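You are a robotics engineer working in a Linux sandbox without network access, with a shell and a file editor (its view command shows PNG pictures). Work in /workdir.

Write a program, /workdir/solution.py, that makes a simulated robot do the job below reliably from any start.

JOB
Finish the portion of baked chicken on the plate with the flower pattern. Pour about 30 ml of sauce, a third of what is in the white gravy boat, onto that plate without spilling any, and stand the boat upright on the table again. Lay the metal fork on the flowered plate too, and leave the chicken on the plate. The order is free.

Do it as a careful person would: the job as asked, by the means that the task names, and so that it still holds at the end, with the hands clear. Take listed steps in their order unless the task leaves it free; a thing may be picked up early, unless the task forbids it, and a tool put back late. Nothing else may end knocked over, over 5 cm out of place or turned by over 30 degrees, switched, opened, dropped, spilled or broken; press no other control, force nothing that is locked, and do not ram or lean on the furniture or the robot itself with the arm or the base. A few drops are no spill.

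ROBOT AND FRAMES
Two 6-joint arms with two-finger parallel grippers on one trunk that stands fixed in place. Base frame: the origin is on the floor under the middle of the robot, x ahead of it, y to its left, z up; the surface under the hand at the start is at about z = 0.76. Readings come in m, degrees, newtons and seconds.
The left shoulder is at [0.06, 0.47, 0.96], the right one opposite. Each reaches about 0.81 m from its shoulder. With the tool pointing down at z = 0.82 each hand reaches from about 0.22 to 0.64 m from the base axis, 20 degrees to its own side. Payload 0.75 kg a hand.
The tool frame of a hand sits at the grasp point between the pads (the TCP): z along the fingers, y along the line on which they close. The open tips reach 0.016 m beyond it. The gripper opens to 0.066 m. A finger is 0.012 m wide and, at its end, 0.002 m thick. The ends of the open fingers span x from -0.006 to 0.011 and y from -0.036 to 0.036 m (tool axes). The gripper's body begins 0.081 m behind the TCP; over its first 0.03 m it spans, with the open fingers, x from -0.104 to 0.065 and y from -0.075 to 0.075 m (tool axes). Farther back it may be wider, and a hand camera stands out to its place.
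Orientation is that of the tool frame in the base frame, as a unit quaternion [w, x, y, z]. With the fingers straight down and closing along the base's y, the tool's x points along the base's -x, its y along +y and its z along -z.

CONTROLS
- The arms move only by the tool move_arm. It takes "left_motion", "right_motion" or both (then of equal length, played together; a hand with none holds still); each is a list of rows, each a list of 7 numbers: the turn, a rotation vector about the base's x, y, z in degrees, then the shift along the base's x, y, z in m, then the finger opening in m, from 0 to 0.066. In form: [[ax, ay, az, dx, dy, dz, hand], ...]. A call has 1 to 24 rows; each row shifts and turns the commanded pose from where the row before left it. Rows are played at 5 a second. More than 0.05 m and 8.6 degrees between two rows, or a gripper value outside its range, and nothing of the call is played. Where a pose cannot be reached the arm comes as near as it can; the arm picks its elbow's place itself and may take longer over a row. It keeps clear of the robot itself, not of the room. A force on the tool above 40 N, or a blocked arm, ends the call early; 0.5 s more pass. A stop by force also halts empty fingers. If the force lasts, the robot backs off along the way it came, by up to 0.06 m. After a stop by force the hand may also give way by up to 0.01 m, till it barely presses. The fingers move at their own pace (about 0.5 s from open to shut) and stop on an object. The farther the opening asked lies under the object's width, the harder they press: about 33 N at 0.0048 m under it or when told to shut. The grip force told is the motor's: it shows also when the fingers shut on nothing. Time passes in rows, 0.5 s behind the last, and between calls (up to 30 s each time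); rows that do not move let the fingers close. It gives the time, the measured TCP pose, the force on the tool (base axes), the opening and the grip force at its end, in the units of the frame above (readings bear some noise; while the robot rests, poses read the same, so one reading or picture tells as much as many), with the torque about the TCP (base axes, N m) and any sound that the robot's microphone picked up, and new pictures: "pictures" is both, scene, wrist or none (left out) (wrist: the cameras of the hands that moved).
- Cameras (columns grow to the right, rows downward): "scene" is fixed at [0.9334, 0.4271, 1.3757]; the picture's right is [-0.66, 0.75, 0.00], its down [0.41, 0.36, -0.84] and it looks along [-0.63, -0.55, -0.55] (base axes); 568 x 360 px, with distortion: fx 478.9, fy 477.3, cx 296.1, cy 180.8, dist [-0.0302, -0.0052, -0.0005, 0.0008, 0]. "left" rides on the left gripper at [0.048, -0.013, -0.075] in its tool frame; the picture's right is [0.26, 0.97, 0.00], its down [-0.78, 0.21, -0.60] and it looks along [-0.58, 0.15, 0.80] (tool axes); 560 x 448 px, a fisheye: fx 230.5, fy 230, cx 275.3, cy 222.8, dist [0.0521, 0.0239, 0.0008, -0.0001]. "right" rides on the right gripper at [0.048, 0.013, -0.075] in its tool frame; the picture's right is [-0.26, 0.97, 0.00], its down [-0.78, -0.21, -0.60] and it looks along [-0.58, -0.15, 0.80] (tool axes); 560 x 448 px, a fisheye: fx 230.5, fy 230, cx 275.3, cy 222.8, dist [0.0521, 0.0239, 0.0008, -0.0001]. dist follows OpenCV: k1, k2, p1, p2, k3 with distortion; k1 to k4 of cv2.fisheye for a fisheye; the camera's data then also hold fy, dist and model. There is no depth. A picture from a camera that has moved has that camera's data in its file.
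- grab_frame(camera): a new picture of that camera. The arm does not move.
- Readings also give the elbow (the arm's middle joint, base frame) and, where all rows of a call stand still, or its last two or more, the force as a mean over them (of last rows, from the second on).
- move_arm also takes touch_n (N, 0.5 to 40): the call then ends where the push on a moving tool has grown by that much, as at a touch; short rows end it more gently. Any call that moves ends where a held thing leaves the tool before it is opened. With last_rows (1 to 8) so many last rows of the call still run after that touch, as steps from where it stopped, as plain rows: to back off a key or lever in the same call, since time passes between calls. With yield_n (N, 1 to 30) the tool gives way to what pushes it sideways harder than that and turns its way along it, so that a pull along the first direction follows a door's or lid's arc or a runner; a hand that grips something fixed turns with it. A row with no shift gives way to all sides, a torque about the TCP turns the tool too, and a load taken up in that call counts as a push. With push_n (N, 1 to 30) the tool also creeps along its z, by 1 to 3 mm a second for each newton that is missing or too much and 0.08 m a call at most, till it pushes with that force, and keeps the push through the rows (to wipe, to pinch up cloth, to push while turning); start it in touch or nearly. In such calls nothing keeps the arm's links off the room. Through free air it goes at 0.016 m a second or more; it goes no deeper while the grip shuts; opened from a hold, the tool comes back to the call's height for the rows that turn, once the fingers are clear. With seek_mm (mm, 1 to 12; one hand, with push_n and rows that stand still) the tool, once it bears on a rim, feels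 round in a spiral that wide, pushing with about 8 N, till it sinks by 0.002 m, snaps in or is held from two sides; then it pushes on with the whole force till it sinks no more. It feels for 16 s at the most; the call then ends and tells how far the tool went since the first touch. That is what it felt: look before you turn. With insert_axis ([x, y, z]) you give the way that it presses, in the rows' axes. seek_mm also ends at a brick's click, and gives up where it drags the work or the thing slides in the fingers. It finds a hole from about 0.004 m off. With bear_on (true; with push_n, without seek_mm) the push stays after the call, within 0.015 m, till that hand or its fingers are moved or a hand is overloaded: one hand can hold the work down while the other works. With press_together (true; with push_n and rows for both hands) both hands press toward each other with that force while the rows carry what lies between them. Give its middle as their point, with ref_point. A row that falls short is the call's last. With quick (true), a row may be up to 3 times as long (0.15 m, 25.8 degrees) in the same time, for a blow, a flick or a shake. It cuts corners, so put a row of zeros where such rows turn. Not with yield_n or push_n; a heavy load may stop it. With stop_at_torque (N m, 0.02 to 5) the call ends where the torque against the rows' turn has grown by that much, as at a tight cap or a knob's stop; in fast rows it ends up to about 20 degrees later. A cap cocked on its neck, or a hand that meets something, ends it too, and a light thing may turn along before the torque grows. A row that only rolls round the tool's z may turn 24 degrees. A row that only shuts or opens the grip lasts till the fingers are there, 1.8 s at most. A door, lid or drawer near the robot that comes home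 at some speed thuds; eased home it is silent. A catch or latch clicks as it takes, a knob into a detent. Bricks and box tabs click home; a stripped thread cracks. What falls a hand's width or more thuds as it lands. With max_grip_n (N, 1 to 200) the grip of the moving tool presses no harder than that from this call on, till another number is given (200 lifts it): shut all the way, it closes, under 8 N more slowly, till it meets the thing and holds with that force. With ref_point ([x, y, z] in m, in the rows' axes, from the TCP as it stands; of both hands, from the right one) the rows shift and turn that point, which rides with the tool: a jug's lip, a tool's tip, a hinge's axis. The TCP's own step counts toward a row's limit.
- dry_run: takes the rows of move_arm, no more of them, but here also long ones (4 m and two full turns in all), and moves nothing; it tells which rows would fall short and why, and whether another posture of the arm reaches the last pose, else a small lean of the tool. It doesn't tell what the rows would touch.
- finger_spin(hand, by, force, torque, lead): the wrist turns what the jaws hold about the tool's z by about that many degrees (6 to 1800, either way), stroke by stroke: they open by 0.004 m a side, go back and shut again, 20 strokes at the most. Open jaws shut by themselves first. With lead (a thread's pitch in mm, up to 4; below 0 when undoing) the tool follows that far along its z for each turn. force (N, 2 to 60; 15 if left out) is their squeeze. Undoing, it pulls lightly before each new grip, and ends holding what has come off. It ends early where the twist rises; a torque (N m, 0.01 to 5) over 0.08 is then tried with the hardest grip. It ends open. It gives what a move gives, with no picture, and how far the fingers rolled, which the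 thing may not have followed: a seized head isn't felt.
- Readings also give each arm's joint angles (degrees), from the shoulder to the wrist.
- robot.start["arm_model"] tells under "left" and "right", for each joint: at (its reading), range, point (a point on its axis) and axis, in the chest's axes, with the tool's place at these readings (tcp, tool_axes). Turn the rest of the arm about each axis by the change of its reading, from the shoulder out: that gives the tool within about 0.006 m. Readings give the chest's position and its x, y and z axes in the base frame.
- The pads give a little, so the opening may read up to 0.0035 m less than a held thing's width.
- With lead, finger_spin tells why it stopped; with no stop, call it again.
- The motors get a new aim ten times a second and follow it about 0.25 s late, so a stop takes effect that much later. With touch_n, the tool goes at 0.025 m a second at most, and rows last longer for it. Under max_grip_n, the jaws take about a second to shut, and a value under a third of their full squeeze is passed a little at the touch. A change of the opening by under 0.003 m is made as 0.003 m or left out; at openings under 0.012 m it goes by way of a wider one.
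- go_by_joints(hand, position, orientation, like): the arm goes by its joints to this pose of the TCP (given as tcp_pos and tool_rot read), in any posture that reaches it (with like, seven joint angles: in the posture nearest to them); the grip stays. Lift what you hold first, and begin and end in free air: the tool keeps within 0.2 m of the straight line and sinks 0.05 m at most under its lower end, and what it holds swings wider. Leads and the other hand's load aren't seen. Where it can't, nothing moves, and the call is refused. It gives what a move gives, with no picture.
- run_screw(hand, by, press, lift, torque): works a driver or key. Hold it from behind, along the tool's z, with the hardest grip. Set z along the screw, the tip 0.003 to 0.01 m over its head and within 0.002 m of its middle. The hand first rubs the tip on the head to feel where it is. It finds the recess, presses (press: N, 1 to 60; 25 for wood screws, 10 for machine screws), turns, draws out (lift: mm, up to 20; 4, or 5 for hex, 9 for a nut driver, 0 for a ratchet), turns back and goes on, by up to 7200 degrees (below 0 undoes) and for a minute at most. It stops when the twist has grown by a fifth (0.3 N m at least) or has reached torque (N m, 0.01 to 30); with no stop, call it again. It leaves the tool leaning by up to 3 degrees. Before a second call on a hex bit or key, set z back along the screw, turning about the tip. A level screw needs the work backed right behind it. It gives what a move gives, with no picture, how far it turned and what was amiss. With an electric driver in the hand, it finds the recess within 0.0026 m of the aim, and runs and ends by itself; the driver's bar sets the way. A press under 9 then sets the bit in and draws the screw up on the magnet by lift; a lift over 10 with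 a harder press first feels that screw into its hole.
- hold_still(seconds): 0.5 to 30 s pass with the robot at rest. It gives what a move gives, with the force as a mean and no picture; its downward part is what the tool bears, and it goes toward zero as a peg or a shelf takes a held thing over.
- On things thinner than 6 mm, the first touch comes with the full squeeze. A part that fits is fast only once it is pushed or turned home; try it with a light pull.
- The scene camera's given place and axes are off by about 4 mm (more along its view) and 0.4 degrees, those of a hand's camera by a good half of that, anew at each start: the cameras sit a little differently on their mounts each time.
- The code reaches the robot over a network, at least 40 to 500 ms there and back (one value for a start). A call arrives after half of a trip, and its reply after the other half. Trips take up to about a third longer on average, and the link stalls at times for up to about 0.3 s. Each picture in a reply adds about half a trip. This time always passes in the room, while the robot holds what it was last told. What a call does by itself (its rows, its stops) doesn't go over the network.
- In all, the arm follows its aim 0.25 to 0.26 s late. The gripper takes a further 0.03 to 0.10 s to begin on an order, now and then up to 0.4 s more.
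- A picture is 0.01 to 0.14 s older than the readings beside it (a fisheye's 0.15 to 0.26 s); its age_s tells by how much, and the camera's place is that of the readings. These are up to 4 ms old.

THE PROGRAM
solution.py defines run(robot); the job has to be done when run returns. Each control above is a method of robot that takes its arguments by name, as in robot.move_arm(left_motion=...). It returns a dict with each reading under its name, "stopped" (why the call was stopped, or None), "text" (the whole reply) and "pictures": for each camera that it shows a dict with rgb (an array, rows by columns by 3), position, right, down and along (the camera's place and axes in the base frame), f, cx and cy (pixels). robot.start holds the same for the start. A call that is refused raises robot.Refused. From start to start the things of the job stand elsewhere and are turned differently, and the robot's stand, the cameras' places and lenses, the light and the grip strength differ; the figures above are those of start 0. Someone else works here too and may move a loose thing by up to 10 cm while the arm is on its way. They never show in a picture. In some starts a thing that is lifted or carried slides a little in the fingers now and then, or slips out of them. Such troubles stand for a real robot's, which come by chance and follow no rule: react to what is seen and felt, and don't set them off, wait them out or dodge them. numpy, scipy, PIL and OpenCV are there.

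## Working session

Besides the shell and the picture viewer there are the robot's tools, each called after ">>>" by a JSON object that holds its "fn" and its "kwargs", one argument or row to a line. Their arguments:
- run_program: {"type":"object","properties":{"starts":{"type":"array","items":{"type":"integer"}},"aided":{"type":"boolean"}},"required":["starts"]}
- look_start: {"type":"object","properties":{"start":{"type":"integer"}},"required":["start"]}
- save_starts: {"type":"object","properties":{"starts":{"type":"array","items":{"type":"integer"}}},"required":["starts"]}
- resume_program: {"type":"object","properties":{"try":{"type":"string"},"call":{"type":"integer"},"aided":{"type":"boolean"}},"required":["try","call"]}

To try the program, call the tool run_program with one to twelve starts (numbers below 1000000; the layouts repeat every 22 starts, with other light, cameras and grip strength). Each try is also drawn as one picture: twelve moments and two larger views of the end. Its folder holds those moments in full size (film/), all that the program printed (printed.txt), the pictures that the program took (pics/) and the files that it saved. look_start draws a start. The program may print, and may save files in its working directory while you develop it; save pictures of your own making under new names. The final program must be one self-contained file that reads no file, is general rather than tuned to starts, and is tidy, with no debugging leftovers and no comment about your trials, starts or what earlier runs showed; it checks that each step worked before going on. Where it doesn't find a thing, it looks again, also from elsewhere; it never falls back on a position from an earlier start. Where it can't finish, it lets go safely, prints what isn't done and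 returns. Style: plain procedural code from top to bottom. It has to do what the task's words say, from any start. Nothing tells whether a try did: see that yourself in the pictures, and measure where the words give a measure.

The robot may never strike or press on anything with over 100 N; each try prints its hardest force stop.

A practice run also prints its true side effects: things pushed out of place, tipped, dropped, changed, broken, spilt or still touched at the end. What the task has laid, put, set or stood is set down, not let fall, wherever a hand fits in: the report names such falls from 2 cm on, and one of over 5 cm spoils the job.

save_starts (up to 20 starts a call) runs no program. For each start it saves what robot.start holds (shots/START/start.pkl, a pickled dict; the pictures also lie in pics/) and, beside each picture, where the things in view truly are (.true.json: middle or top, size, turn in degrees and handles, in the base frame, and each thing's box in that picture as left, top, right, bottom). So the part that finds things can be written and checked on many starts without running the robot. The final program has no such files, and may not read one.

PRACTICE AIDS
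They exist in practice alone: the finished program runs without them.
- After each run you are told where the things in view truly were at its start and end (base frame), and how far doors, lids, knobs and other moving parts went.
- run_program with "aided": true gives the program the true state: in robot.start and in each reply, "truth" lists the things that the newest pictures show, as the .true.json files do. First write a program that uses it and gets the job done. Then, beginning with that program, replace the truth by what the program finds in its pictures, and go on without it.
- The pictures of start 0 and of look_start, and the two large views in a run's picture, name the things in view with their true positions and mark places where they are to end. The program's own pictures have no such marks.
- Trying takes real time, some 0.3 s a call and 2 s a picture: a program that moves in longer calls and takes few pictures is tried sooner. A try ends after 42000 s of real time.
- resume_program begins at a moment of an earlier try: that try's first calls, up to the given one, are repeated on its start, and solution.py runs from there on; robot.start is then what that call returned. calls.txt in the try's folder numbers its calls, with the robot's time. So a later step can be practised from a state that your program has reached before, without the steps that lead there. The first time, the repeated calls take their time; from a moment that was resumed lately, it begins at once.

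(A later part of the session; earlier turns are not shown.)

```bash
cd /workdir && cat src/10_head.py src/20_arm.py
```

```text
"""Pour a third of the gravy boat's sauce onto the flowered plate and lay the fork on it.

Lengths are in metres and angles in radians unless a name says otherwise. A pose is a 4 x 4 matrix.
"""
from itertools import product
from types import SimpleNamespace

import cv2
import numpy as np
from scipy.interpolate import CubicSpline
from scipy.ndimage import gaussian_filter1d, map_coordinates
from scipy.optimize import brentq, least_squares
from scipy.signal import fftconvolve
from scipy.spatial import KDTree
from scipy.spatial.transform import Rotation

DEG = np.pi / 180
UP = np.array([0.0, 0.0, 1.0])
HANDS = ("left", "right")
TABLE = 0.76
WORK_MIDDLE = np.array([0.5, 0.0])


class Trouble(Exception):
    """A step could not be done."""


# ---------------------------------------------------------------- geometry

def unit(v):
    return v / np.linalg.norm(v, axis=-1, keepdims=True)


def turn(rotation_vector):
    return Rotation.from_rotvec(rotation_vector).as_matrix()


def turn_between(start, end):
    """Rotation vector that takes one pose's axes to the other's."""
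    return Rotation.from_matrix(end[:3, :3] @ start[:3, :3].T).as_rotvec()


def make_pose(position=(0, 0, 0), axes=np.eye(3)):
    pose = np.eye(4)
    pose[:3, :3], pose[:3, 3] = axes, position
    return pose


def level_pose(xy, z, heading):
    return make_pose([xy[0], xy[1], z], turn(UP * heading))


def nudge(change):
    """Pose of a small turn (first three numbers) and shift (last three)."""
    return make_pose(change[3:], turn(change[:3]))


def shifted(pose, shift):
    return make_pose(shift) @ pose


def place(pose, points):
    return np.asarray(points) @ pose[:3, :3].T + pose[:3, 3]


def bearing(v):
    return np.arctan2(v[1], v[0])


def toward(angle):
    return np.stack([np.cos(angle), np.sin(angle), np.zeros_like(angle)], -1)


def wrap(angle):
    return (angle + np.pi) % (2 * np.pi) - np.pi


# ---------------------------------------------------------------- the arms

CLEAR_HEIGHT = TABLE + 0.23
OPEN = 0.066


def make_arm(robot, hand):
    """An arm's model and state. Its joints truly stand at their readings plus `offsets`."""
    model = robot.start["arm_model"][hand]
    used = [j for j, (low, high) in enumerate(model["range"]) if high > low]
    chest = make_pose(robot.start["chest position"], np.transpose(robot.start["chest axes"]))
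    arm = SimpleNamespace(
        robot=robot, hand=hand, used=used, reply=robot.start, gap=OPEN,
        axes=unit(np.array(model["axis"])[used]) @ chest[:3, :3].T, pivots=place(chest, model["point"])[used],
        home=np.radians(model["at"])[used], limits=np.radians(model["range"])[used],
        home_pose=chest @ make_pose(model["tcp"], turn(Rotation.from_matrix(model["tool_axes"]).inv().as_rotvec())),
        offsets=np.zeros(6), mount=np.zeros(6), calibrated=False, load=None)
    arm.shoulder = arm.pivots[1]
    arm.camera = np.linalg.inv(read_pose(arm)) @ picture_pose(robot.start["pictures"][hand])
    restart(arm)
    return arm


def chain(arm, joints):
    """Tool pose, joint axes and joint pivots at these joint angles."""
    axes, pivots, total = [], [], np.eye(4)
    for rotation, axis, pivot in zip(turn(arm.axes * (joints - arm.home)[:, None]), arm.axes, arm.pivots):
        axes.append(total[:3, :3] @ axis)
        pivots.append(place(total, pivot))
        total = total @ make_pose(pivot - rotation @ pivot, rotation)
    return total @ arm.home_pose, np.array(axes), np.array(pivots)


def solve_joints(arm, pose, joints):
    """Joint angles near the given ones that reach a pose, or None."""
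    for _ in range(40):
        now, axes, pivots = chain(arm, joints)
        error = np.r_[0.3 * turn_between(now, pose), pose[:3, 3] - now[:3, 3]]
        if np.linalg.norm(error) < 1e-4:
            return wrap(joints)
        slopes = np.hstack([0.3 * axes, np.cross(axes, now[:3, 3] - pivots)])
        step = np.linalg.solve(slopes @ slopes.T + 1e-5 * np.eye(6), slopes @ error)
        joints = joints + step * min(1, 0.5 / np.abs(step).max())
    return None


def joint_room(arm, joints):
    """How far a posture is from the joints' ends and from a straight elbow or wrist; negative if there is none."""
    if joints is None:
        return -1.0
    read = joints - arm.offsets
    return min(np.min(read - arm.limits[:, 0]), np.min(arm.limits[:, 1] - read), read[2] - 30 * DEG, read[4] - 10 * DEG)


def read_joints(arm, reply):
    return np.radians(reply[arm.hand + "_joint angles"])[arm.used]


def read_pose(arm):
    w, x, y, z = arm.reply[arm.hand + "_tool_rot"]
    return make_pose(arm.reply[arm.hand + "_tcp_pos"], Rotation.from_quat([x, y, z, w]).as_matrix())


def correction(arm, joints, offsets):
    """The motion that takes what is read at these joint readings to where it truly is."""
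    return chain(arm, joints + offsets)[0] @ np.linalg.inv(chain(arm, joints)[0])


def hand_pose(arm):
    return correction(arm, read_joints(arm, arm.reply), arm.offsets) @ read_pose(arm)


def restart(arm):
    """Let the next motion begin from where the hand has got to."""
    arm.aim, arm.goal, arm.lead = read_pose(arm), hand_pose(arm), np.zeros(6)
    arm.joints = read_joints(arm, arm.reply) + arm.offsets


def restart_goal(arm):
    """Express the pose that was last commanded anew, after the offsets have changed."""
    arm.joints = solve_joints(arm, arm.aim, read_joints(arm, arm.reply)) + arm.offsets
    arm.goal = chain(arm, arm.joints)[0]


def play(arm, postures, gap=None, rest=1, **options):
    """Play one row for each posture, then `rest` still rows. Tells why the robot stopped early, if it did.

    The soft joints trail their command, so each commanded pose is put ahead by `arm.lead`.
    """
    arm.gap = arm.gap if gap is None else gap
    rows = []
    for joints in postures:
        aim = chain(arm, joints - arm.offsets)[0]
        aim = make_pose(aim[:3, 3] + arm.lead[3:], turn(arm.lead[:3]) @ aim[:3, :3])
        step = np.r_[turn_between(arm.aim, aim) / DEG, aim[:3, 3] - arm.aim[:3, 3]]
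        parts = int(max(np.linalg.norm(step[:3]) / 8, np.linalg.norm(step[3:]) / 0.045)) + 1
        rows += [[*(step / parts).tolist(), arm.gap]] * parts
        arm.aim, arm.joints, arm.goal = aim, joints, chain(arm, joints)[0]
    rows += [[0.0] * 6 + [arm.gap]] * rest
    for first in range(0, len(rows), 24):
        arm.reply = arm.robot.move_arm(**{arm.hand + "_motion": rows[first:first + 24]}, pictures="none", **options)
        if arm.reply["stopped"]:
            restart(arm)
            return arm.reply["stopped"]
    return None


def follow(arm, postures, gap=None):
    stopped = play(arm, postures, gap)
    if stopped:
        raise Trouble(f"the {arm.hand} arm was stopped: {stopped}")


def finger_gap(arm):
    return arm.reply[arm.hand + "_finger_gap"]


def squeeze(arm):
    play(arm, [], gap=0.0, rest=3)


def ease_grip(arm):
    """Slacken a full squeeze to about a quarter, so that what is held can turn between the fingers."""
    if arm.gap == 0:
        play(arm, [], gap=finger_gap(arm) - 0.0012, rest=3)


def eased(count):
    """Shares of a way that start and end gently."""
    share = np.arange(1, count + 1) / count
    return share if count < 4 else (share + 3 * share ** 2 - 2 * share ** 3) / 2


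def line_postures(arm, start, end, joints, speed=0.12, spin=30 * DEG, about=(0, 0, 0)):
    """Postures, five a second, that take the tool point `about` straight from one pose to another, or None."""
    rotation, first, last = turn_between(start, end), place(start, about), place(end, about)
    count = int(5 * max(np.linalg.norm(last - first) / speed, np.linalg.norm(rotation) / spin)) + 1
    postures = [joints]
    for share in eased(count):
        axes = turn(share * rotation) @ start[:3, :3]
        joints = solve_joints(arm, make_pose(first + share * (last - first) - axes @ about, axes), postures[-1])
        if joint_room(arm, joints) < 0 or np.abs(joints - postures[-1]).max() > 2:
            return None
        postures.append(joints)
    return postures[1:]


def move(arm, pose, gap=None, **pace):
    """Take the hand straight to a pose."""
    postures = line_postures(arm, arm.goal, pose, arm.joints, **pace)
    if postures is None:
        raise Trouble(f"the {arm.hand} arm cannot reach where it has to go")
    follow(arm, postures, gap)


def settle(arm, within=0.002, tries=3):
    """Work off what the hand trails its goal by."""
    for _ in range(tries):
        now = hand_pose(arm)
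        error = np.r_[turn_between(now, arm.goal), arm.goal[:3, 3] - now[:3, 3]]
        if max(0.12 * np.linalg.norm(error[:3]), np.linalg.norm(error[3:])) < within:
            return
        arm.lead = np.clip(arm.lead + error, -np.repeat([0.15, 0.035], 3), np.repeat([0.15, 0.035], 3))
        follow(arm, [arm.joints])


def hand_balls(gap):
    """Balls that cover the hand, but for its finger ends: middles in the tool frame, and radii."""
    balls = [[x, y, -0.092, 0.017] for x in (-0.016, 0.016) for y in np.linspace(-0.062, 0.062, 5)]
    for side in (-1, 1):
        balls += [[0, side * (gap / 2 + 0.004), -0.015, 0.013], [0.003, side * (gap / 2 + 0.008), -0.05, 0.026]]
    balls += [[-0.08, 0, -0.108, 0.033], [-0.04, 0, -0.11, 0.025], [0.05, 0, -0.08, 0.02],
              [0, 0, -0.14, 0.04], [0, 0, -0.2, 0.045]]
    return np.array(balls)[:, :3], np.array(balls)[:, 3]


def hand_clearance(pose, gap, posts):
    """The least distance of the hand from upright posts, each given by its x, y, radius and height."""
    middles, radii = hand_balls(gap)
    middles, posts = place(pose, middles)[:, None], np.reshape(posts, (-1, 4))
    beside = np.linalg.norm(middles[..., :2] - posts[:, :2], axis=2) - posts[:, 2]
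    above = middles[..., 2] - TABLE - posts[:, 3]
    return np.min(np.hypot(np.maximum(beside, 0), np.maximum(above, 0)) - radii[:, None], initial=0.1)


def lowest_point(pose):
    middles, radii = hand_balls(OPEN)
    return min(np.min(place(pose, middles)[:, 2] - radii), pose[2, 3] - 0.03)


def raised(pose):
    """The pose lifted, if need be, till the hand is above everything on the table."""
    return shifted(pose, UP * max(0, CLEAR_HEIGHT - lowest_point(pose)))


def rise(arm):
    """Take the hand straight up, as far as it reaches, till it is above everything on the table."""
    way = raised(arm.goal)[:3, 3] - arm.goal[:3, 3]
    for share in (1, 0.8, 0.6, 0.4) if way[2] > 0.01 else ():
        if line_postures(arm, arm.goal, shifted(arm.goal, share * way), arm.joints):
            return move(arm, shifted(arm.goal, share * way))


def travel(arm, pose, gap=OPEN):
    """Take the empty hand to a pose above the things on the table, turning each joint evenly."""
    rise(arm)
    end = solve_joints(arm, pose, arm.joints)
    if joint_room(arm, end) < 0:
        end = solve_joints(arm, pose, arm.home)
    if joint_room(arm, end) < 0:
        raise Trouble(f"the {arm.hand} arm cannot reach where it has to go")
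    start, floor = arm.joints, min(lowest_point(arm.goal), lowest_point(pose), CLEAR_HEIGHT)
    count = int(max(np.max(np.abs(end - start) / np.radians([3, 3, 4, 6, 5, 6])),
                    np.linalg.norm(pose[:3, 3] - arm.goal[:3, 3]) / 0.03)) + 1
    postures = []
    for share in eased(count):
        joints = start + share * (end - start)
        between = chain(arm, joints)[0]
        lifted = solve_joints(arm, shifted(between, UP * max(0, floor - lowest_point(between))), joints)
        postures.append(joints if lifted is None else lifted)
    arm.lead = np.zeros(6)
    follow(arm, postures, gap)


def aimed_pose(target, azimuth, elevation, distance, roll=0.0):
    """A pose that points at a target from a direction; at no roll the hand's camera is on its upper side."""
    z = -(toward(azimuth) * np.cos(elevation) + UP * np.sin(elevation))
    y = toward(azimuth + np.pi / 2)
    return make_pose(target - distance * z, np.column_stack([np.cross(y, z), y, z]) @ turn(UP * roll))


def park(arm):
    """Take the empty hand up and out of the way to its own side, from where its camera watches the table."""
    spot = np.array([arm.shoulder[0] + 0.31, arm.shoulder[1] * 0.8, CLEAR_HEIGHT + 0.08])
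    pose = aimed_pose(spot, bearing(spot[:2] - WORK_MIDDLE), 55 * DEG, 0, np.pi)
    if not np.allclose(arm.goal, pose, atol=0.01):
        travel(arm, pose)


def strain(arm, poses, gap, posts):
    """A cost for taking the hand through poses that grows near the arm's limits and near posts."""
    joints, room = None, np.inf
    for pose in poses:
        before, joints = joints, solve_joints(arm, pose, arm.home if joints is None else joints)
        room = min(room, joint_room(arm, joints))
        if room < 3 * DEG or (before is not None and np.abs(joints - before).max() > 2):
            return np.inf
    clearance = min(hand_clearance(pose, gap, posts) for pose in poses)
    if clearance < 0.004:
        return np.inf
    return (max(0, 20 * DEG - room) / (8 * DEG)) ** 2 + (max(0, 0.03 - clearance) / 0.01) ** 2


def cheapest(options, extra_cost):
    """Of options given with a first cost, the one whose sum with an extra cost is least; and that sum."""
    best, least = None, np.inf
    for cost, option in sorted(options, key=lambda entry: entry[0]):
        if cost < least:
            cost += extra_cost(option)
            if cost < least:
                best, least = option, cost
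    return best, least
```

```bash
cd /workdir && cat src/30_cam.py src/32_fit.py src/40_plate.py src/42_cal.py src/45_survey.py
```

```text
# ---------------------------------------------------------------- pictures

FAINT_EDGE = 0.008


def project(view, points):
    """Pixels at which a view shows points of the base frame."""
    x, y, z = np.moveaxis((np.asarray(points) - view.pose[:3, 3]) @ view.pose[:3, :3], -1, 0)
    k = view.lens["dist"]
    if view.lens["model"] == "fisheye":
        radius = np.hypot(x, y) + 1e-12
        angle = np.minimum(np.arctan2(radius, z), 1.6)
        scale = angle * np.polyval([k[3], k[2], k[1], k[0], 1], angle ** 2) / radius
        u, v = x * scale, y * scale
    else:
        x, y = x / np.maximum(z, 1e-3), y / np.maximum(z, 1e-3)
        r2 = np.minimum(x * x + y * y, 1.5)
        scale = np.polyval([k[4], k[1], k[0], 1], r2)
        u = x * scale + 2 * k[2] * x * y + k[3] * (r2 + 2 * x * x)
        v = y * scale + 2 * k[3] * x * y + k[2] * (r2 + 2 * y * y)
    return np.stack([view.lens["f"] * u + view.lens["cx"], view.lens["fy"] * v + view.lens["cy"]], -1)


def sample(image, pixels):
    return map_coordinates(image, [pixels[..., 1], pixels[..., 0]], order=1)


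def picture_pose(picture):
    axes = Rotation.from_matrix(np.column_stack([picture[k] for k in ("right", "down", "along")]))
    return make_pose(picture["position"], axes.as_matrix())


def make_view(picture):
    """A picture with its camera's pose, its brightness and warmth, and where the robot does not hide it."""
    rgb = np.asarray(picture["rgb"], np.float32)
    logs = np.log(rgb + 12)
    dark = (cv2.GaussianBlur(rgb.max(2), (0, 0), 1) < 45).astype(np.uint8)
    dark = cv2.morphologyEx(dark, cv2.MORPH_OPEN, np.ones((9, 9), np.uint8))
    hidden = cv2.dilate(dark, np.ones((7, 7), np.uint8), borderValue=1)
    light, warmth = logs.mean(2), logs[..., 0] - logs[..., 2]
    return SimpleNamespace(lens=picture, pose=picture_pose(picture), rgb=rgb, light=light,
                           warmth=warmth, white=light - 1.5 * warmth, sauce=(rgb[..., 0] - rgb[..., 2]) / (rgb[..., 0] + 3),
                           clear=1 - hidden.astype(np.float32))


def top_view(view, z, middle, reach, step):
    """The view resampled onto a level square at height z; rows run along x and columns along y."""
    ticks = np.arange(-reach, reach + step / 2, step)
    points = np.stack(np.meshgrid(middle[0] + ticks, middle[1] + ticks, [z], indexing="ij"), -1)[:, :, 0]
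    pixels = project(view, points).astype(np.float32)
    light, warmth, clear = (cv2.remap(image, pixels, None, cv2.INTER_LINEAR)
                            for image in (view.light, view.warmth, view.clear))
    return SimpleNamespace(points=points, pixels=pixels, step=step, light=light, warmth=warmth, clear=clear > 0.9)


def edge_field(top, faint=0.02):
    """Edges of a top view as complex numbers: twice the normal's angle, and a strength up to 1."""
    slopes = []
    for image in (top.light, 1.5 * top.warmth):
        image = cv2.GaussianBlur(image, (0, 0), 0.7)
        slopes.append(np.gradient(image, axis=0) + 1j * np.gradient(image, axis=1))
    return sum(s * s for s in slopes) / (sum(np.abs(s) ** 2 for s in slopes) + faint ** 2) * top.clear


def spread(top, image, points, weights):
    """For each cell of a top view, the weighted sum of an image over points laid out around that cell."""
    cells = np.rint(points[:, :2] / top.step).astype(int)
    half = np.abs(cells).max()
    kernel = np.zeros((2 * half + 1, 2 * half + 1), np.result_type(weights, np.float32))
    np.add.at(kernel, (half - cells[:, 0], half - cells[:, 1]), weights)
    return fftconvolve(image, kernel, "same").real


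def match_outline(top, edges, points, normals):
    """For each cell, the share of an outline that lies on edges of the right direction."""
    return spread(top, edges, points, (normals[:, 0] - 1j * normals[:, 1]) ** 2 / len(points))


def best_cell(score):
    return np.unravel_index(np.argmax(score), score.shape)


def take_view(robot, arm=None):
    """A new view from the scene camera or, set right by its calibration, from an arm's camera."""
    name = arm.hand if arm else "scene"
    view = make_view(robot.grab_frame(camera=name)["pictures"][name])
    if arm:
        view.joints, view.tool = read_joints(arm, arm.reply), read_pose(arm)
        view.pose = camera_pose(arm, view, arm.offsets, arm.mount)
    return view


def camera_pose(arm, view, offsets, mount):
    return correction(arm, view.joints, offsets) @ view.tool @ nudge(mount) @ arm.camera


def edge_profiles(view, image, pixels, normals, steps):
    """How steeply an image falls along the normal at each pixel, at each step from it."""
    sideways = np.linspace(-2, 2, 5)[:, None] * normals[:, None, None, ::-1] * [-1, 1]
    spots = pixels[:, None, None] + steps[:, None, None] * normals[:, None, None] + sideways
    fall = -np.gradient(gaussian_filter1d(sample(image, spots).mean(2), 1, axis=1, mode="nearest"), axis=1)
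    return np.maximum(fall, 0) * (sample(view.clear, spots).min(2) > 0.99)


def nearest_edges(profiles, steps, expected, reach):
    """Where on each profile the best edge near the expected place lies, and whether there is one."""
    before, here, after = profiles[:, :-2], profiles[:, 1:-1], profiles[:, 2:]
    off = (steps[1:-1] - expected[:, None]) / reach
    merit = np.sqrt(here) * (here >= np.maximum(before, after)) * np.exp(-off ** 2) * (np.abs(off) < 1)
    best = np.arange(len(profiles)), merit.argmax(1)
    shift = steps[1:-1][best[1]] + ((after - before) / (4 * (2 * here - before - after) + 1e-9))[best]
    return shift, (merit[best] > 0) & (here[best] > FAINT_EDGE)


def agreed_step(profiles, steps, slopes, prior):
    """Of many model changes that each fit a few edges, the one that lays most of the outline on edges."""
    merit = profiles / (profiles + 3 * FAINT_EDGE)
    peaks = np.pad(merit[:, 1:-1] * (merit[:, 1:-1] > np.maximum(merit[:, :-2], merit[:, 2:])), ((0, 0), (1, 1)))
    odds = peaks ** 3 / (np.sum(peaks ** 2, 1, keepdims=True) + 0.01) + 1e-12
    drawn = np.random.default_rng(0).choice(odds.size, (3000, len(prior) + 1), p=odds.ravel() / odds.sum())
    points, places = np.unravel_index(drawn, odds.shape)
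    across = slopes[points].transpose(0, 2, 1)
    trials = np.linalg.solve(across @ slopes[points] + np.diag(prior), across @ steps[places][..., None])[..., 0]
    cells = np.broadcast_arrays(np.arange(len(slopes)), (trials @ slopes.T - steps[0]) * 2)
    return trials[np.argmax(map_coordinates(merit, cells, order=1).sum(1) - 0.3 * trials ** 2 @ prior)]


def fit_outline(view, image, outline, spread_of, reach):
    """Find the change of a model, each number within about `spread_of`, that lays its outline on edges.

    outline(change) gives a function from changes to points in the base frame, and directions there in which
    the image falls. Edges are sought within `reach` pixels. Returns the change, the points that found an edge,
    and their share of those in sight.
    """
    change, prior = np.zeros(len(spread_of)), 1 / np.square(spread_of)
    for attempt, near in enumerate((2.5, 2.5, 2, 1.5)):
        points_at, tangents = outline(change)
        points = points_at(change)
        pixels = project(view, points)
        normals = unit(project(view, points + 1e-4 * tangents) - pixels + 1e-12)[:, ::-1] * [-1, 1]
        slopes = np.transpose([np.sum((project(view, points_at(change + step)) - pixels) * normals, 1) / 1e-5
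                               for step in 1e-5 * np.eye(len(change))])
        steps = np.arange(-reach, reach + 0.1, 0.5) if attempt == 0 else np.arange(-4, 4.1, 0.5)
        profiles = edge_profiles(view, image, pixels, normals, steps)
        step = agreed_step(profiles, steps, slopes, prior) if attempt == 0 else np.zeros(len(change))
        shift, found = nearest_edges(profiles, steps, slopes @ step, near)
        for _ in range(4):
            weights = found / (1 + (2 * (shift - slopes @ step) / near) ** 2) ** 2
            step = np.linalg.solve(slopes.T @ (slopes * weights[:, None]) + np.diag(prior),
                                   slopes.T @ (weights * shift) - prior * change)
        change = change + step
    matched = found & (np.abs(shift - slopes @ step) < 1.2)
    in_sight = np.sum(sample(view.clear, pixels) > 0.99)
    return change, points_at(change)[matched], matched.sum() / max(in_sight, 0.3 * len(points))


# ---------------------------------------------------------------- the plate

PLATE_RADIUS, PLATE_HEIGHT, CHICKEN_HEIGHT = 0.134, 0.0215, 0.052
AROUND = toward(np.linspace(-np.pi, np.pi, 120, endpoint=False))


def search_plate(view, middle, reach):
    """Middle of a plate-sized circle with a pale, patterned border, and how well it matches."""
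    top = top_view(view, TABLE + PLATE_HEIGHT, middle, reach + PLATE_RADIUS, 0.0025)
    edges = edge_field(top)
    rim = np.max([match_outline(top, edges, AROUND * PLATE_RADIUS * size, AROUND)
                  for size in (0.94, 0.97, 1.0, 1.03, 1.06)], axis=0)
    ground = cv2.morphologyEx(top.light, cv2.MORPH_CLOSE, np.ones((5, 5), np.uint8))
    pale = (ground > np.percentile(top.light[top.clear], 50)) & (top.warmth < np.median(top.warmth[top.clear]))
    marks = np.minimum((ground - top.light) / 0.08, 1) * pale * top.clear
    border = np.concatenate([AROUND * radius for radius in np.linspace(0.098, 0.122, 8)])
    even = np.full(len(border), 1 / len(border))
    score = rim * np.minimum(spread(top, marks, border, even) / 0.2, 1) * spread(top, pale * 1.0, border, even)
    cell = best_cell(score)
    return top.points[cell], score[cell]


def find_chicken(view, plate):
    """The points of the plate's top that the chicken covers, measured from the plate's middle."""
    top = top_view(view, plate[2] + 0.005, plate, PLATE_RADIUS, 0.004)
    on_plate = np.linalg.norm(top.points - plate, axis=2) < PLATE_RADIUS - 0.008
    warm = on_plate & (top.warmth > np.percentile(top.warmth[on_plate], 30) + 0.45)
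    warm = cv2.morphologyEx(warm.astype(np.uint8), cv2.MORPH_CLOSE, np.ones((5, 5), np.uint8))
    warm = cv2.morphologyEx(warm, cv2.MORPH_OPEN, np.ones((3, 3), np.uint8))
    return (top.points - plate)[warm > 0, :2]


def find_mill(views):
    """The pepper mill, the one tall thing on the table, as a list of posts that is empty if it is not seen."""
    shaft = (AROUND[::15] * 0.022 + np.linspace(0.005, 0.165, 8)[:, None, None] * UP).reshape(-1, 3)
    browns = []
    for view in views:
        red, green, blue = np.moveaxis(cv2.GaussianBlur(view.rgb, (0, 0), 1) + 4, 2, 0)
        brown = np.clip((red / green - 1.15) / 0.2, 0, 1) * (blue < green) * (blue > 0.35 * green)
        browns.append((brown - 0.4) * view.clear)
    spot = np.r_[WORK_MIDDLE, TABLE]
    for reach, step in ((0.5, 0.012), (0.015, 0.003)):
        ticks = np.arange(-reach, reach + step / 2, step)
        spots = spot + np.stack(np.meshgrid(ticks, ticks, [0]), -1).reshape(-1, 3)
        score = np.sum([sample(brown, project(view, spots[:, None] + shaft)).mean(1)
                        for view, brown in zip(views, browns)], axis=0)
        spot = spots[np.argmax(score)]
    print("   mill", round(score.max(), 2), spot.round(3))  # DEV
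    return [[spot[0], spot[1], 0.026, 0.18]] if score.max() > 0.25 else []


def chicken_distance(dish, points):
    return dish.chicken.query(np.asarray(points)[..., :2] - dish.middle[:2])[0]


def find_plate(view, middle, reach, loose=False):
    """The plate's middle and points of its rim, or None. A loose fit allows for a camera that is not calibrated."""
    guess, score = search_plate(view, middle, reach)
    rim, tangents = AROUND * PLATE_RADIUS, np.cross(UP, AROUND)
    spread_of = [4 * DEG, 4 * DEG, 1e-5, 0.02, 0.02, 0.02] if loose else [0.4 * DEG, 0.4 * DEG, 1e-5, 0.01, 0.01, 0.003]
    change, points, share = fit_outline(view, view.white, lambda _: (lambda c: guess + place(nudge(c), rim), tangents),
                                        spread_of, 14 if loose else 6)
    print("   plate", round(score, 2), round(share, 2), len(points), (guess + change[3:]).round(4))  # DEV
    if score < 0.2 or share < 0.55:
        return None
    return guess + change[3:], points


def find_mount(arm, view):
    """How a hand's camera sits off its given place, from the outline of the open fingers; or None."""
    corners = np.array([[-14.5, 35.6, -35], [0.7, 31.8, 12.1], [10.2, 32, 12.6], [16.6, 44.2, -18]]) / 1000
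    shares = np.r_[np.linspace(0, 0.93, 14), np.linspace(1.25, 1.75, 4), np.linspace(2.1, 2.99, 12)]
    sides = np.diff(corners, axis=0)[shares.astype(int)]
    points = corners[shares.astype(int)] + sides * (shares % 1)[:, None]
    points, tangents = np.r_[points, points * [1, -1, 1]], np.r_[-sides, sides * [1, -1, 1]]
    own = SimpleNamespace(lens=view.lens, pose=arm.camera, clear=np.ones_like(view.clear))
    change, _, share = fit_outline(own, -np.log(view.rgb.max(2) + 15), lambda _: (lambda c: place(nudge(c), points), tangents),
                                   [0.003] * 3 + [0.002] * 3, 14)
    return -change if share > 0.75 else None


def plate_views(arm, plate):
    """Poses from which an arm sees the plate from several sides, with the wrist turned differently."""
    poses = []
    for side, highest, roll in ((0, 75, 90), (40, 60, 180), (-40, 60, 180), (0, 55, -90)):
        for elevation in np.radians(np.arange(highest, 24, -4)):
            azimuth = bearing(arm.shoulder - plate) + side * DEG
            near = aimed_pose(plate, azimuth, elevation, 0.2, roll * DEG)
            pose = shifted(near, -near[:3, 2] * (raised(near) - near)[2, 3] / np.sin(elevation))
            if joint_room(arm, solve_joints(arm, pose, arm.home)) > 22 * DEG:
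                poses.append(pose)
                break
    return poses


def calibrate(arm, plate):
    """Find the offsets of an arm's joints and of its camera's mount from views of the plate's rim."""
    sights = []
    for pose in plate_views(arm, plate):
        travel(arm, pose)
        view = take_view(arm.robot, arm)
        seen = find_plate(view, plate, 0.08, loose=True)
        if seen:
            sights.append((view, unit(place(np.linalg.inv(view.pose), seen[1]))))
    solve_calibration(arm, plate, sights)


def solve_calibration(arm, plate, sights):
    mounts = [mount for mount in (find_mount(arm, view) for view, _ in sights) if mount is not None]
    if len(sights) < 3 or not mounts:
        return
    spread_of = np.r_[np.radians([1.5, 1, 1, 3, 3, 3]), [0.003] * 3, [0.0004] * 3, 0.009, 0.009, 0.001,
                      np.tile([0.002] * 3 + [0.0007] * 3, len(sights))]

    def misfit(scaled):
        offsets, mount, shift, wobbles = np.split(scaled * spread_of, [6, 12, 15])
        parts = [scaled]
        for (view, rays), wobble in zip(sights, wobbles.reshape(-1, 6)):
            camera = camera_pose(arm, view, offsets, first_mount + mount + wobble)
            eye, rays = camera[:3, 3] - plate - shift, rays @ camera[:3, :3].T
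            parts.append((np.linalg.norm(eye - rays * eye[2] / rays[:, 2:], axis=1) - PLATE_RADIUS) / 0.0016)
        return np.concatenate(parts)

    plate, first_mount = np.r_[plate[:2], TABLE + PLATE_HEIGHT], np.median(mounts, axis=0)
    fit = least_squares(misfit, np.zeros(len(spread_of)))
    offsets, mount, shift, _ = np.split(fit.x * spread_of, [6, 12, 15])
    print("   cal", arm.hand, len(sights), "cost", round(2 * fit.cost, 1), (offsets / DEG).round(1), ((first_mount + mount)[3:] * 1000).round(1), (plate + shift).round(4))  # DEV
    if 2 * fit.cost < 150:
        arm.offsets, arm.mount, arm.calibrated = offsets, first_mount + mount, True
        restart_goal(arm)


def look_at(arm, spot, distance=0.33):
    """Take a view of a spot on the table from above, with the fingers out of the way."""
    spot, options = np.r_[spot[:2], TABLE], []
    for side in np.radians([0, -30, 30, -60, 60]):
        for elevation, roll in ((90, 180), (80, 180), (70, 180), (55, 0), (40, 0), (25, 0)):
            pose = aimed_pose(spot, bearing(arm.shoulder - spot) + side, elevation * DEG, 0, roll * DEG)
            camera = pose @ arm.camera
            sight = unit(camera[:3, 2] + 0.3 * pose[:3, 2])
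            pose = raised(shifted(pose, spot - distance * sight / -sight[2] - camera[:3, 3]))
            options.append((side ** 2 + 8 * (1 + sight[2]) + 0.5 * (roll == 0), pose))
    pose, _ = cheapest(options, lambda pose: strain(arm, [pose], OPEN, []))
    if pose is None:
        raise Trouble(f"the {arm.hand} arm cannot look there")
    travel(arm, pose)
    return take_view(arm.robot, arm)


def seek(arms, views, search, name):
    """The result of a search in the first view that shows the thing, with more views from elsewhere if need be."""
    for view in views:
        found = search(view, WORK_MIDDLE, 0.35)
        if found is not None:
            return found
    for arm in arms:
        for ahead, aside in ((-0.15, 0.1), (0.05, 0.05), (-0.1, 0.3), (0.1, 0.3)):
            spot = WORK_MIDDLE + [ahead, aside * np.sign(arm.shoulder[1])]
            found = search(look_at(arm, spot, 0.38), spot, 0.2)
            if found is not None:
                park(arm)
                return found
        park(arm)
    raise Trouble(f"the {name} is not to be seen")


def find_dish(view, middle, reach):
    """The plate's middle and the chicken on it, or None."""
    seen = find_plate(view, middle, reach)
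    if seen is None:
        return None
    chicken = np.r_[find_chicken(view, seen[0]), [[1, 1]]]
    return SimpleNamespace(middle=seen[0], chicken=KDTree(chicken))


def survey(arms):
    """Look over the table with both hands parked: the views, the plate and the posts to keep clear of."""
    for arm in arms:
        park(arm)
    views = [take_view(arm.robot, arm) for arm in arms] + [take_view(arms[0].robot)]
    return views, seek(arms, views, find_dish, "flowered plate"), find_mill(views)


def calibrate_arms(arms):
    plate = survey(arms)[1].middle
    for arm in arms:
        if not arm.calibrated:
            calibrate(arm, plate)
            park(arm)
    if not all(arm.calibrated for arm in arms):
        raise Trouble("the views of the plate do not agree")


def watch_plate(arms, arm, dish):
    """Where the idle hand's camera and the scene camera see the plate, by their names."""
    idle = arms[1 - arms.index(arm)]
    seen = {name: find_plate(take_view(arm.robot, source), dish.middle, 0.12)
            for name, source in ((idle.hand, idle), ("scene", None))}
    return {name: found[0] for name, found in seen.items() if found}


def confirm_plate(arms, arm, dish, before):
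    now = watch_plate(arms, arm, dish)
    shifts = [np.linalg.norm((now[name] - before[name])[:2]) for name in now if name in before]
    print("   plate shifts", np.round(shifts, 4))  # DEV
    if min(shifts, default=1) > 0.012:
        raise Trouble("the plate is no longer where it was")
```

```bash
cd /workdir && cat src/50_boat.py src/52_sauce.py src/60_pour.py
```

```text
# ---------------------------------------------------------------- the gravy boat
# Its frame: origin on the table under its middle, x toward the spout, z up.

def boat_wall(angle, size, spout, z):
    """Points of the boat's oval at a share of the rim's size and of the spout's length."""
    x = 0.013 + 0.0679 * size * np.cos(angle) + 0.0135 * spout * np.exp(-(angle / 0.35) ** 2)
    return np.stack(np.broadcast_arrays(x, 0.0443 * size * np.sin(angle), z), -1)


def boat_shell(profile, count):
    """A grid of points, by height and angle, of the wall whose profile lists size, spout and height."""
    size, spout, z = np.transpose([np.interp(np.linspace(0, len(profile) - 1, count), range(len(profile)), column)
                                   for column in np.transpose(profile)]).T[:, :, None]
    return boat_wall(np.linspace(-np.pi, np.pi, count, endpoint=False), size, spout, z)


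BOAT_HEIGHT = 0.0734
ANGLES = np.linspace(-np.pi, np.pi, 90, endpoint=False)
BOAT_RIM = boat_wall(ANGLES, 1, 1, BOAT_HEIGHT)
BOAT_LIP = boat_wall(0.0, 1.02, 1, BOAT_HEIGHT)
BOAT_HANDLE = CubicSpline(range(8), np.transpose([[-56.9, -69.3, -86, -96.7, -96.1, -85.9, -69.3, -51.8], [0] * 8,
                                                  [57.2, 65.6, 64.1, 54.8, 44.9, 35.8, 29.8, 23.7]]) / 1000)
BOAT_OUTSIDE = boat_shell([[0.55, 0, 0], [0.7, 0, 0.008], [0.82, 0, 0.016], [0.945, 0, 0.026], [1.06, 0, 0.038],
                           [1.07, 0, 0.05], [1.055, 0.47, 0.06], [1.04, 1, 0.074]], 24).reshape(-1, 3)


def boat_outline(eye):
    """Points and tangents of the rim's and the handle's edges, as seen from a point in the boat's frame."""
    points, tangents = [], []
    rim, handle = (BOAT_RIM, [0.0026, 0.0017, 0.002]), (BOAT_HANDLE(np.linspace(0.9, 3.6, 14)), [0.005, 0.0069, 0.005])
    for (middle, half), side in ((rim, 1), (rim, -1), (handle, 1), (handle, -1)):
        sight, along = unit(eye - middle), side * unit(np.gradient(middle, axis=0))
        outward = unit(np.cross(along, sight))
        offsets = half * unit(half * outward)
        if middle is BOAT_RIM and side < 0:
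            shaded = outward[:, 2] < 0.3
            outward[shaded] = unit(unit(np.cross(along, UP)) + 0.3 * UP)[shaded]
            offsets[shaded] = half * outward[shaded]
        shown = (outward[:, 2] > -0.25) & (np.abs(np.sum(along * sight, 1)) < 0.95)
        points.append((middle + offsets)[shown])
        tangents.append(along[shown])
    return np.concatenate(points), np.concatenate(tangents)


def fit_boat(view, boat, spread_of, reach, pivot=(0, 0, 0.06)):
    """The boat's pose as it fits a view best near a given pose, and the share of its outline that was found."""
    def moved(change):
        return boat @ make_pose(pivot) @ nudge(change) @ make_pose(np.negative(pivot))

    def outline(change):
        points, tangents = boat_outline(place(np.linalg.inv(moved(change)), view.pose[:3, 3]))
        return lambda other: place(moved(other), points), tangents @ moved(change)[:3, :3].T

    change, _, share = fit_outline(view, view.white, outline, spread_of, reach)
    return moved(change), share


def search_boat(view, middle, reach):
    """The pose of a standing boat: a rim of its shape, with a handle, that has sauce inside and not on it."""
    top = top_view(view, TABLE + BOAT_HEIGHT, middle, reach + 0.1, 0.0025)
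    edges, sauce = edge_field(top), 1.0 * (sample(view.sauce, top.pixels) > 0.7)
    points, tangents = boat_outline(UP)
    hollow = boat_wall(ANGLES[::3], np.linspace(0.2, 0.9, 6)[:, None], 1, 0).reshape(-1, 3)
    found = []
    for heading in np.radians(np.arange(0, 360, 6)):
        axes = turn(UP * heading).T
        score = match_outline(top, edges, points @ axes, np.cross(tangents, UP) @ axes)
        score *= np.minimum(spread(top, sauce, hollow @ axes, 1 / len(hollow)) / 0.1, 1)
        score *= np.maximum(1 - 3 * spread(top, sauce, BOAT_RIM @ axes, 1 / len(BOAT_RIM)), 0)
        found.append((score.max(), heading, top.points[best_cell(score)]))
    score, heading, xy = max(found, key=lambda f: f[0])
    other = max((f for f in found if np.cos(f[1] - heading) < -0.9), key=lambda f: f[0])
    fits = [fit_boat(view, level_pose(xy, TABLE, heading), [0.01, 0.01, 0.08, 0.006, 0.006, 0.003], 8)
            for _, heading, xy in ((score, heading, xy), other)]
    boat, share = max(fits, key=lambda f: f[1])
    print("   boat", round(score, 2), round(other[0], 2), [round(f[1], 2) for f in fits], boat[:3, 3].round(4), round(bearing(boat[:, 0]) / DEG, 1))  # DEV
    return boat if score > 0.4 and share > 0.62 else None


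BOAT_INSIDE = boat_shell([[0, 0, 0.0078], [0.53, 0, 0.0078], [0.655, 0, 0.0117], [0.748, 0, 0.0196], [0.855, 0, 0.0276],
                          [0.955, 0, 0.0376], [0.965, 0, 0.0496], [0.92, 0.2, 0.0616], [0.96, 1, BOAT_HEIGHT]], 240)
BOAT_PATCHES = np.cross(np.gradient(BOAT_INSIDE, axis=1), np.gradient(BOAT_INSIDE, axis=0))


def volume_under(boat, level):
    """Millilitres that the boat holds up to a height in the base frame."""
    depth = np.maximum(level - place(boat, BOAT_INSIDE[::3, ::3])[..., 2], 0)
    return -9e6 * np.sum(depth * (BOAT_PATCHES[::3, ::3] @ boat[2, :3]))


def see_sauce(view, boat):
    """Millilitres of sauce in the boat, from the height up to which its inside looks yellow."""
    points = BOAT_INSIDE[:-1] + np.diff(BOAT_INSIDE, axis=0) * (np.arange(240) * 0.618 % 1)[:, None]
    sight = place(np.linalg.inv(boat), view.pose[:3, 3]) - points
    opening = points + sight * (BOAT_HEIGHT - points[..., 2:]) / sight[..., 2:]
    seen = np.hypot((opening[..., 0] - 0.013) / 0.0679, opening[..., 1] / 0.0443) < 0.9
    points = place(boat, points[seen])
    pixels, order = project(view, points), np.argsort(points[:, 2])
    yellow = np.clip((sample(view.sauce, pixels) - 0.56) / 0.15, -1, 1) * sample(view.clear, pixels)
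    yellow *= np.linalg.norm(BOAT_PATCHES[:-1][seen], axis=1)
    return volume_under(boat, points[order[np.argmax(np.cumsum(yellow[order]))], 2])


def outflow(boat, volume):
    """Millilitres a second in which the thick sauce runs over the lip."""
    above_lip = volume - volume_under(boat, place(boat, BOAT_LIP)[2])
    return (max(above_lip - 10.5, 0) / 23.5) ** 2.2


def tilt_for(volume, flow):
    return brentq(lambda tilt: outflow(make_pose(axes=turn([0, tilt, 0])), volume) - flow, 0, 90 * DEG)


# ---------------------------------------------------------------- holding the boat
# The fingers pinch the handle. Held lightly, the boat turns in them till their tips catch under the handle's
# upper bar; seated like that it cannot swing any farther.

POUR_GRIP = aimed_pose([-0.0615, 0, 0.0365], np.pi, 45 * DEG, 0.016)
PINCH, BOAT_TOE = np.array([-0.075, 0, 0.047]), np.array([0.05, 0, 0])
SEAT_TURN, SEAT_TILT = 37 * DEG, 21 * DEG
BOAT_GAP = 0.025
WAY_IN = np.array([[-0.014, 0, 0.09], [-0.014, 0, 0.014], [-0.006, 0, 0.003]])


def standing(boat):
    return level_pose(boat[:2, 3], boat[2, 3], bearing(boat[:, 0]))


def tilt_of(boat):
    return -np.arcsin(boat[2, 0])


def pitch(angle, about):
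    """The motion, in the boat's frame, that turns it spout down about a point."""
    return make_pose(about, turn([0, angle, 0])) @ make_pose(-about)


def rocking_hand(rest, grip, share):
    """The hand's pose on the way from gripping the standing boat (share 0) to having it seated (share 1)."""
    return rest @ pitch(share * SEAT_TILT, BOAT_TOE) @ pitch(-share * SEAT_TURN, PINCH) @ grip


def seated_share(arm):
    return (np.arccos(-arm.load[2, 2]) - np.arccos(-POUR_GRIP[2, 2])) / SEAT_TURN


def hover_at_boat(arm, boat, pose):
    """Take the open hand to a pose in the boat's frame and look. Returns the view and where the boat stands."""
    move(arm, boat @ pose, BOAT_GAP, speed=0.08)
    settle(arm, 0.003)
    view = take_view(arm.robot, arm)
    seen, share = fit_boat(view, boat, [0.01, 0.01, 0.05, 0.005, 0.005, 0.003], 12)
    print("   near", round(share, 2), ((seen - boat)[:3, 3] * 1000).round(1), (turn_between(boat, seen) / DEG).round(1))  # DEV
    if share < 0.6 or np.linalg.norm((seen - boat) @ pose[:, 3]) > 0.012:
        raise Trouble("the boat is no longer where it was")
    return view, standing(seen)


def gauge_boat(arm, boat):
    """Measure the sauce in the standing boat, always from the same place. Returns it and the boat's pose."""
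    view, boat = hover_at_boat(arm, boat, shifted(POUR_GRIP, WAY_IN[0]))
    return see_sauce(view, boat), boat


def grip_boat(arm, boat, height):
    """Come in from behind the handle, looking again on the way, and grip it. Returns where the boat stands."""
    grip = shifted(POUR_GRIP, UP * height)
    for offset in WAY_IN[1:]:
        boat = hover_at_boat(arm, boat, shifted(grip, offset))[1]
    move(arm, boat @ grip, speed=0.03)
    settle(arm, 0.0012, 5)
    print("   at", ((np.linalg.inv(boat) @ hand_pose(arm) - grip)[:3, 3] * 1000).round(1), (turn_between(boat @ grip, hand_pose(arm)) / DEG).round(1))  # DEV
    squeeze(arm)
    arm.load = np.linalg.inv(hand_pose(arm)) @ boat
    return standing(see_held_boat(arm))


def find_held_boat(view, expected):
    """Fit the boat where it is expected in the fingers and, failing that, where it may have slid to."""
    best = fit_boat(view, expected, [0.02, 0.05, 0.02, 0.002, 0.0015, 0.002], 12, PINCH)
    for droop in np.radians([0, 6, -6, 12, -12, 18, -18, 24]):
        if best[1] > 0.76:
            break
        other = fit_boat(view, expected @ pitch(droop, PINCH), [0.06, 0.06, 0.04, 0.004, 0.002, 0.004], 24, PINCH)
        if other[1] > best[1] + 0.06:
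            best = other
    return best


def see_held_boat(arm, least=0.0):
    """The held boat's pose. How it sits in the fingers is noted anew if that has changed by more than `least`."""
    view, hand = take_view(arm.robot, arm), hand_pose(arm)
    expected = hand @ arm.load
    boat, share = find_held_boat(view, expected)
    e = np.linalg.inv(boat) @ hand  # DEV
    print("   held t", arm.reply["t"], round(share, 2), "slip", (turn_between(e, POUR_GRIP) / DEG).round(1), ((e - POUR_GRIP)[:3, 3] * 1000).round(1), "stance", (stance_of(boat) / [1, 1, DEG, DEG]).round(3), "low", round(place(boat, BOAT_OUTSIDE)[:, 2].min() - TABLE, 4), "gap", finger_gap(arm), arm.reply[arm.hand + "_grasp_force"], "true", arm.robot.truth.get("gravy boat", {}).get("tilt"))  # DEV
    if share < 0.5:
        raise Trouble("the boat is not to be seen in the fingers")
    if np.linalg.norm(place(boat, BOAT_LIP) - place(expected, BOAT_LIP)) > least:
        arm.load = np.linalg.inv(hand) @ boat
    return hand @ arm.load


def seat_boat(arm, rest):
    """Rock the boat onto its toe while the hand leans back, then squeeze and lift it a little."""
    grip = np.linalg.inv(arm.load)
    ease_grip(arm)
    for share in (1 / 3, 2 / 3, 1):
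        move(arm, rocking_hand(rest, grip, share), speed=0.025, spin=10 * DEG)
        settle(arm, 0.003, 2)
        arm.load = arm.load @ pitch(SEAT_TURN / 3, PINCH)
        see_held_boat(arm)
    squeeze(arm)
    move(arm, shifted(arm.goal, UP * 0.014), speed=0.025)
    settle(arm, 0.003, 2)
    boat = see_held_boat(arm)
    if tilt_of(boat) > SEAT_TILT + 6 * DEG:
        raise Trouble("the boat does not sit firmly in the fingers")


def stand_boat(arm, rest, lead):
    """Lower the boat onto its toe where it stood, ease it back onto its foot and let go."""
    share = seated_share(arm)
    grip = pitch(share * SEAT_TURN, PINCH) @ np.linalg.inv(arm.load)
    if place(hand_pose(arm) @ arm.load, BOAT_TOE)[2] > rest[2, 3] + 0.016:
        move(arm, shifted(rocking_hand(rest, grip, share), UP * 0.01), speed=0.04, spin=12 * DEG)
        settle(arm, 0.003, 2)
    move(arm, rocking_hand(rest, grip, share), speed=0.02)
    settle(arm, 0.003, 1)
    ease_grip(arm)
    for left in (2 / 3, 1 / 3):
        move(arm, rocking_hand(rest, grip, share * left), speed=0.025, spin=10 * DEG)
    arm.lead, arm.load, sunk = lead, np.linalg.inv(grip), 0.0
    for _ in range(4):
        move(arm, shifted(rest @ grip, -UP * sunk), speed=0.02, spin=10 * DEG)
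        boat = see_held_boat(arm)
        hanging = place(boat, PINCH)[2] - place(rest, PINCH)[2]
        if hanging < 0.003:
            break
        sunk += min(hanging + 0.001, 0.008)
    play(arm, [], gap=BOAT_GAP, rest=2)
    move(arm, shifted(arm.goal, rest[:3, :3] @ WAY_IN[1] + UP * sunk), speed=0.06)
    arm.load = None
    return standing(boat)


# ---------------------------------------------------------------- pouring
# A stance of the carried boat is the x and y of its lip, its heading and its tilt.

def stance_of(boat):
    return np.r_[place(boat, BOAT_LIP)[:2], bearing(boat[:, 0]), tilt_of(boat)]


def tilted(stance, tilt):
    return np.r_[stance[:3], tilt]


def hand_at(dish, grip, stance):
    """The hand's pose for a stance: as low as keeps the boat off the plate and chicken, and the hand off the dishes."""
    axes = turn(UP * stance[2]) @ turn([0, stance[3], 0])
    boat = make_pose([stance[0], stance[1], 0] - axes @ BOAT_LIP, axes)
    points = place(boat, BOAT_OUTSIDE)
    plate = np.interp(np.linalg.norm((points - dish.middle)[:, :2], axis=1), [0.07, 0.1], [0.021, PLATE_HEIGHT + 0.009])
    floor = np.clip(0.066 - 2 * chicken_distance(dish, points), plate, 0.06)
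    height = max(np.max(floor - points[:, 2]), 0.078 - lowest_point(boat @ grip))
    return shifted(boat @ grip, UP * (TABLE + height))


def hand_way(dish, grip, start, end, shares):
    change = end - start
    change[2] = wrap(change[2])
    return [hand_at(dish, grip, start + share * change) for share in shares]


def plan_pour(arm, boat, dish, posts):
    """The stance in which an arm can best bring the boat over the free part of the plate, and its cost."""
    reaching = strain(arm, [raised(boat @ POUR_GRIP), boat @ POUR_GRIP, rocking_hand(boat, POUR_GRIP, 1)], BOAT_GAP, posts)
    if reaching == np.inf:
        return None, np.inf
    grip = pitch(-SEAT_TURN, PINCH) @ POUR_GRIP
    start, options = stance_of(boat @ pitch(SEAT_TILT, BOAT_TOE)), []
    for spot in dish.middle[:2] + np.concatenate([AROUND[::6, :2] * radius for radius in (0.02, 0.035, 0.05, 0.065)]):
        free, radius = chicken_distance(dish, spot), np.linalg.norm(spot - dish.middle[:2])
        if free > 0.022:
            cost = (max(0, 0.04 - free) / 0.01) ** 2 + (radius / 0.035) ** 2
            for swing in np.radians(np.arange(-120, 121, 8)):
                stance = np.r_[spot, start[2] + swing, start[3]]
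                askew = wrap(stance[2] - bearing(spot - boat[:2, 3]))
                options.append((cost + (askew / (30 * DEG)) ** 2, stance))

    def effort(stance):
        pouring = [hand_at(dish, grip, tilted(stance, tilt * DEG)) for tilt in (34, 42, 50)]
        fall = place(pouring[1] @ np.linalg.inv(grip), BOAT_LIP)[2] - TABLE
        return strain(arm, hand_way(dish, grip, start, stance, np.linspace(0, 1, 5)) + pouring, 0.01, posts) + (fall / 0.04) ** 2

    stance, cost = cheapest([option for option in options if option[0] < 12], effort)
    return stance, cost + reaching


def swing_boat(arm, dish, end):
    """Carry the boat to a stance, gently enough not to slop."""
    start, grip = stance_of(arm.goal @ arm.load), np.linalg.inv(arm.load)
    seconds = max(np.linalg.norm((end - start)[:2]) / 0.05, np.max(np.abs(wrap(end - start))[2:] / np.radians([16, 8])))
    if not np.allclose(hand_at(dish, grip, start), arm.goal, atol=0.006):
        move(arm, hand_at(dish, grip, start), speed=0.04)
    postures = [arm.joints]
    for pose in hand_way(dish, grip, start, end, eased(int(5 * seconds) + 1)):
        postures.append(solve_joints(arm, pose, postures[-1]))
        if joint_room(arm, postures[-1]) < 0:
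            raise Trouble(f"the {arm.hand} arm cannot reach where the boat has to go")
    follow(arm, postures[1:])


def carry_boat(arm, dish, end):
    """Carry the boat to a stance in legs, looking after each at how it sits in the fingers."""
    start = stance_of(arm.goal @ arm.load)
    change = np.r_[(end - start)[:2], wrap(end - start)[2:]]
    legs = int(np.linalg.norm(change[:2]) / 0.06) + 1
    for share in np.linspace(0, 1, legs + 1)[int(legs == 1):]:
        swing_boat(arm, dish, tilted(start + share * change, end[3]))
        settle(arm, 0.004, 1)
        see_held_boat(arm, least=0.004)


def let_sauce_run(arm, dish, stance, volume, target):
    """Tilt on as the sauce runs, reckoning from the boat's measured tilt how much has gone, till `target` is left."""
    tilt, clock = tilt_for(volume, 0.01) - 3 * DEG, None
    for _ in range(60):
        swing_boat(arm, dish, tilted(stance, tilt))
        settle(arm, 0.003, 1)
        boat = see_held_boat(arm, least=0.003)
        seconds, clock = 0 if clock is None else arm.reply["t"] - clock, arm.reply["t"]
        for _ in range(10):
            volume -= outflow(boat, volume) * seconds / 10
        print("   left", round(volume, 1), "tilt", round(tilt_of(boat) / DEG, 1), "flow", round(outflow(boat, volume), 2))  # DEV
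        if volume - target < 1.5 * outflow(boat, volume):
            return
        flow = np.clip((volume - target) / 6, 0.7, 1.5)
        tilt = min(tilt_for(volume - flow, flow), tilt + 2 * DEG)


def pour_once(arms, arm, boat, dish, stance, volume, target, height):
    """Grip the boat, pour till `target` millilitres are left, and stand it back. Returns where it stands."""
    plate_before = watch_plate(arms, arm, dish)
    rest = grip_boat(arm, boat, height)
    lead, carried = arm.lead, False
    try:
        if not 0.005 < finger_gap(arm) < 0.011:
            raise Trouble("the fingers did not close on the handle's upper bar")
        seat_boat(arm, rest)
        carried = True
        carry_boat(arm, dish, stance)
        confirm_plate(arms, arm, dish, plate_before)
        let_sauce_run(arm, dish, stance, volume, target)
    finally:
        if carried and finger_gap(arm) > 0.003:
            swing_boat(arm, dish, tilted(stance_of(arm.goal @ arm.load), SEAT_TILT))
            arm.robot.hold_still(seconds=3)
            carry_boat(arm, dish, stance_of(rest @ pitch(SEAT_TILT, BOAT_TOE)))
        if finger_gap(arm) > 0.003:
            rest = stand_boat(arm, rest, lead)
    return rest
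```

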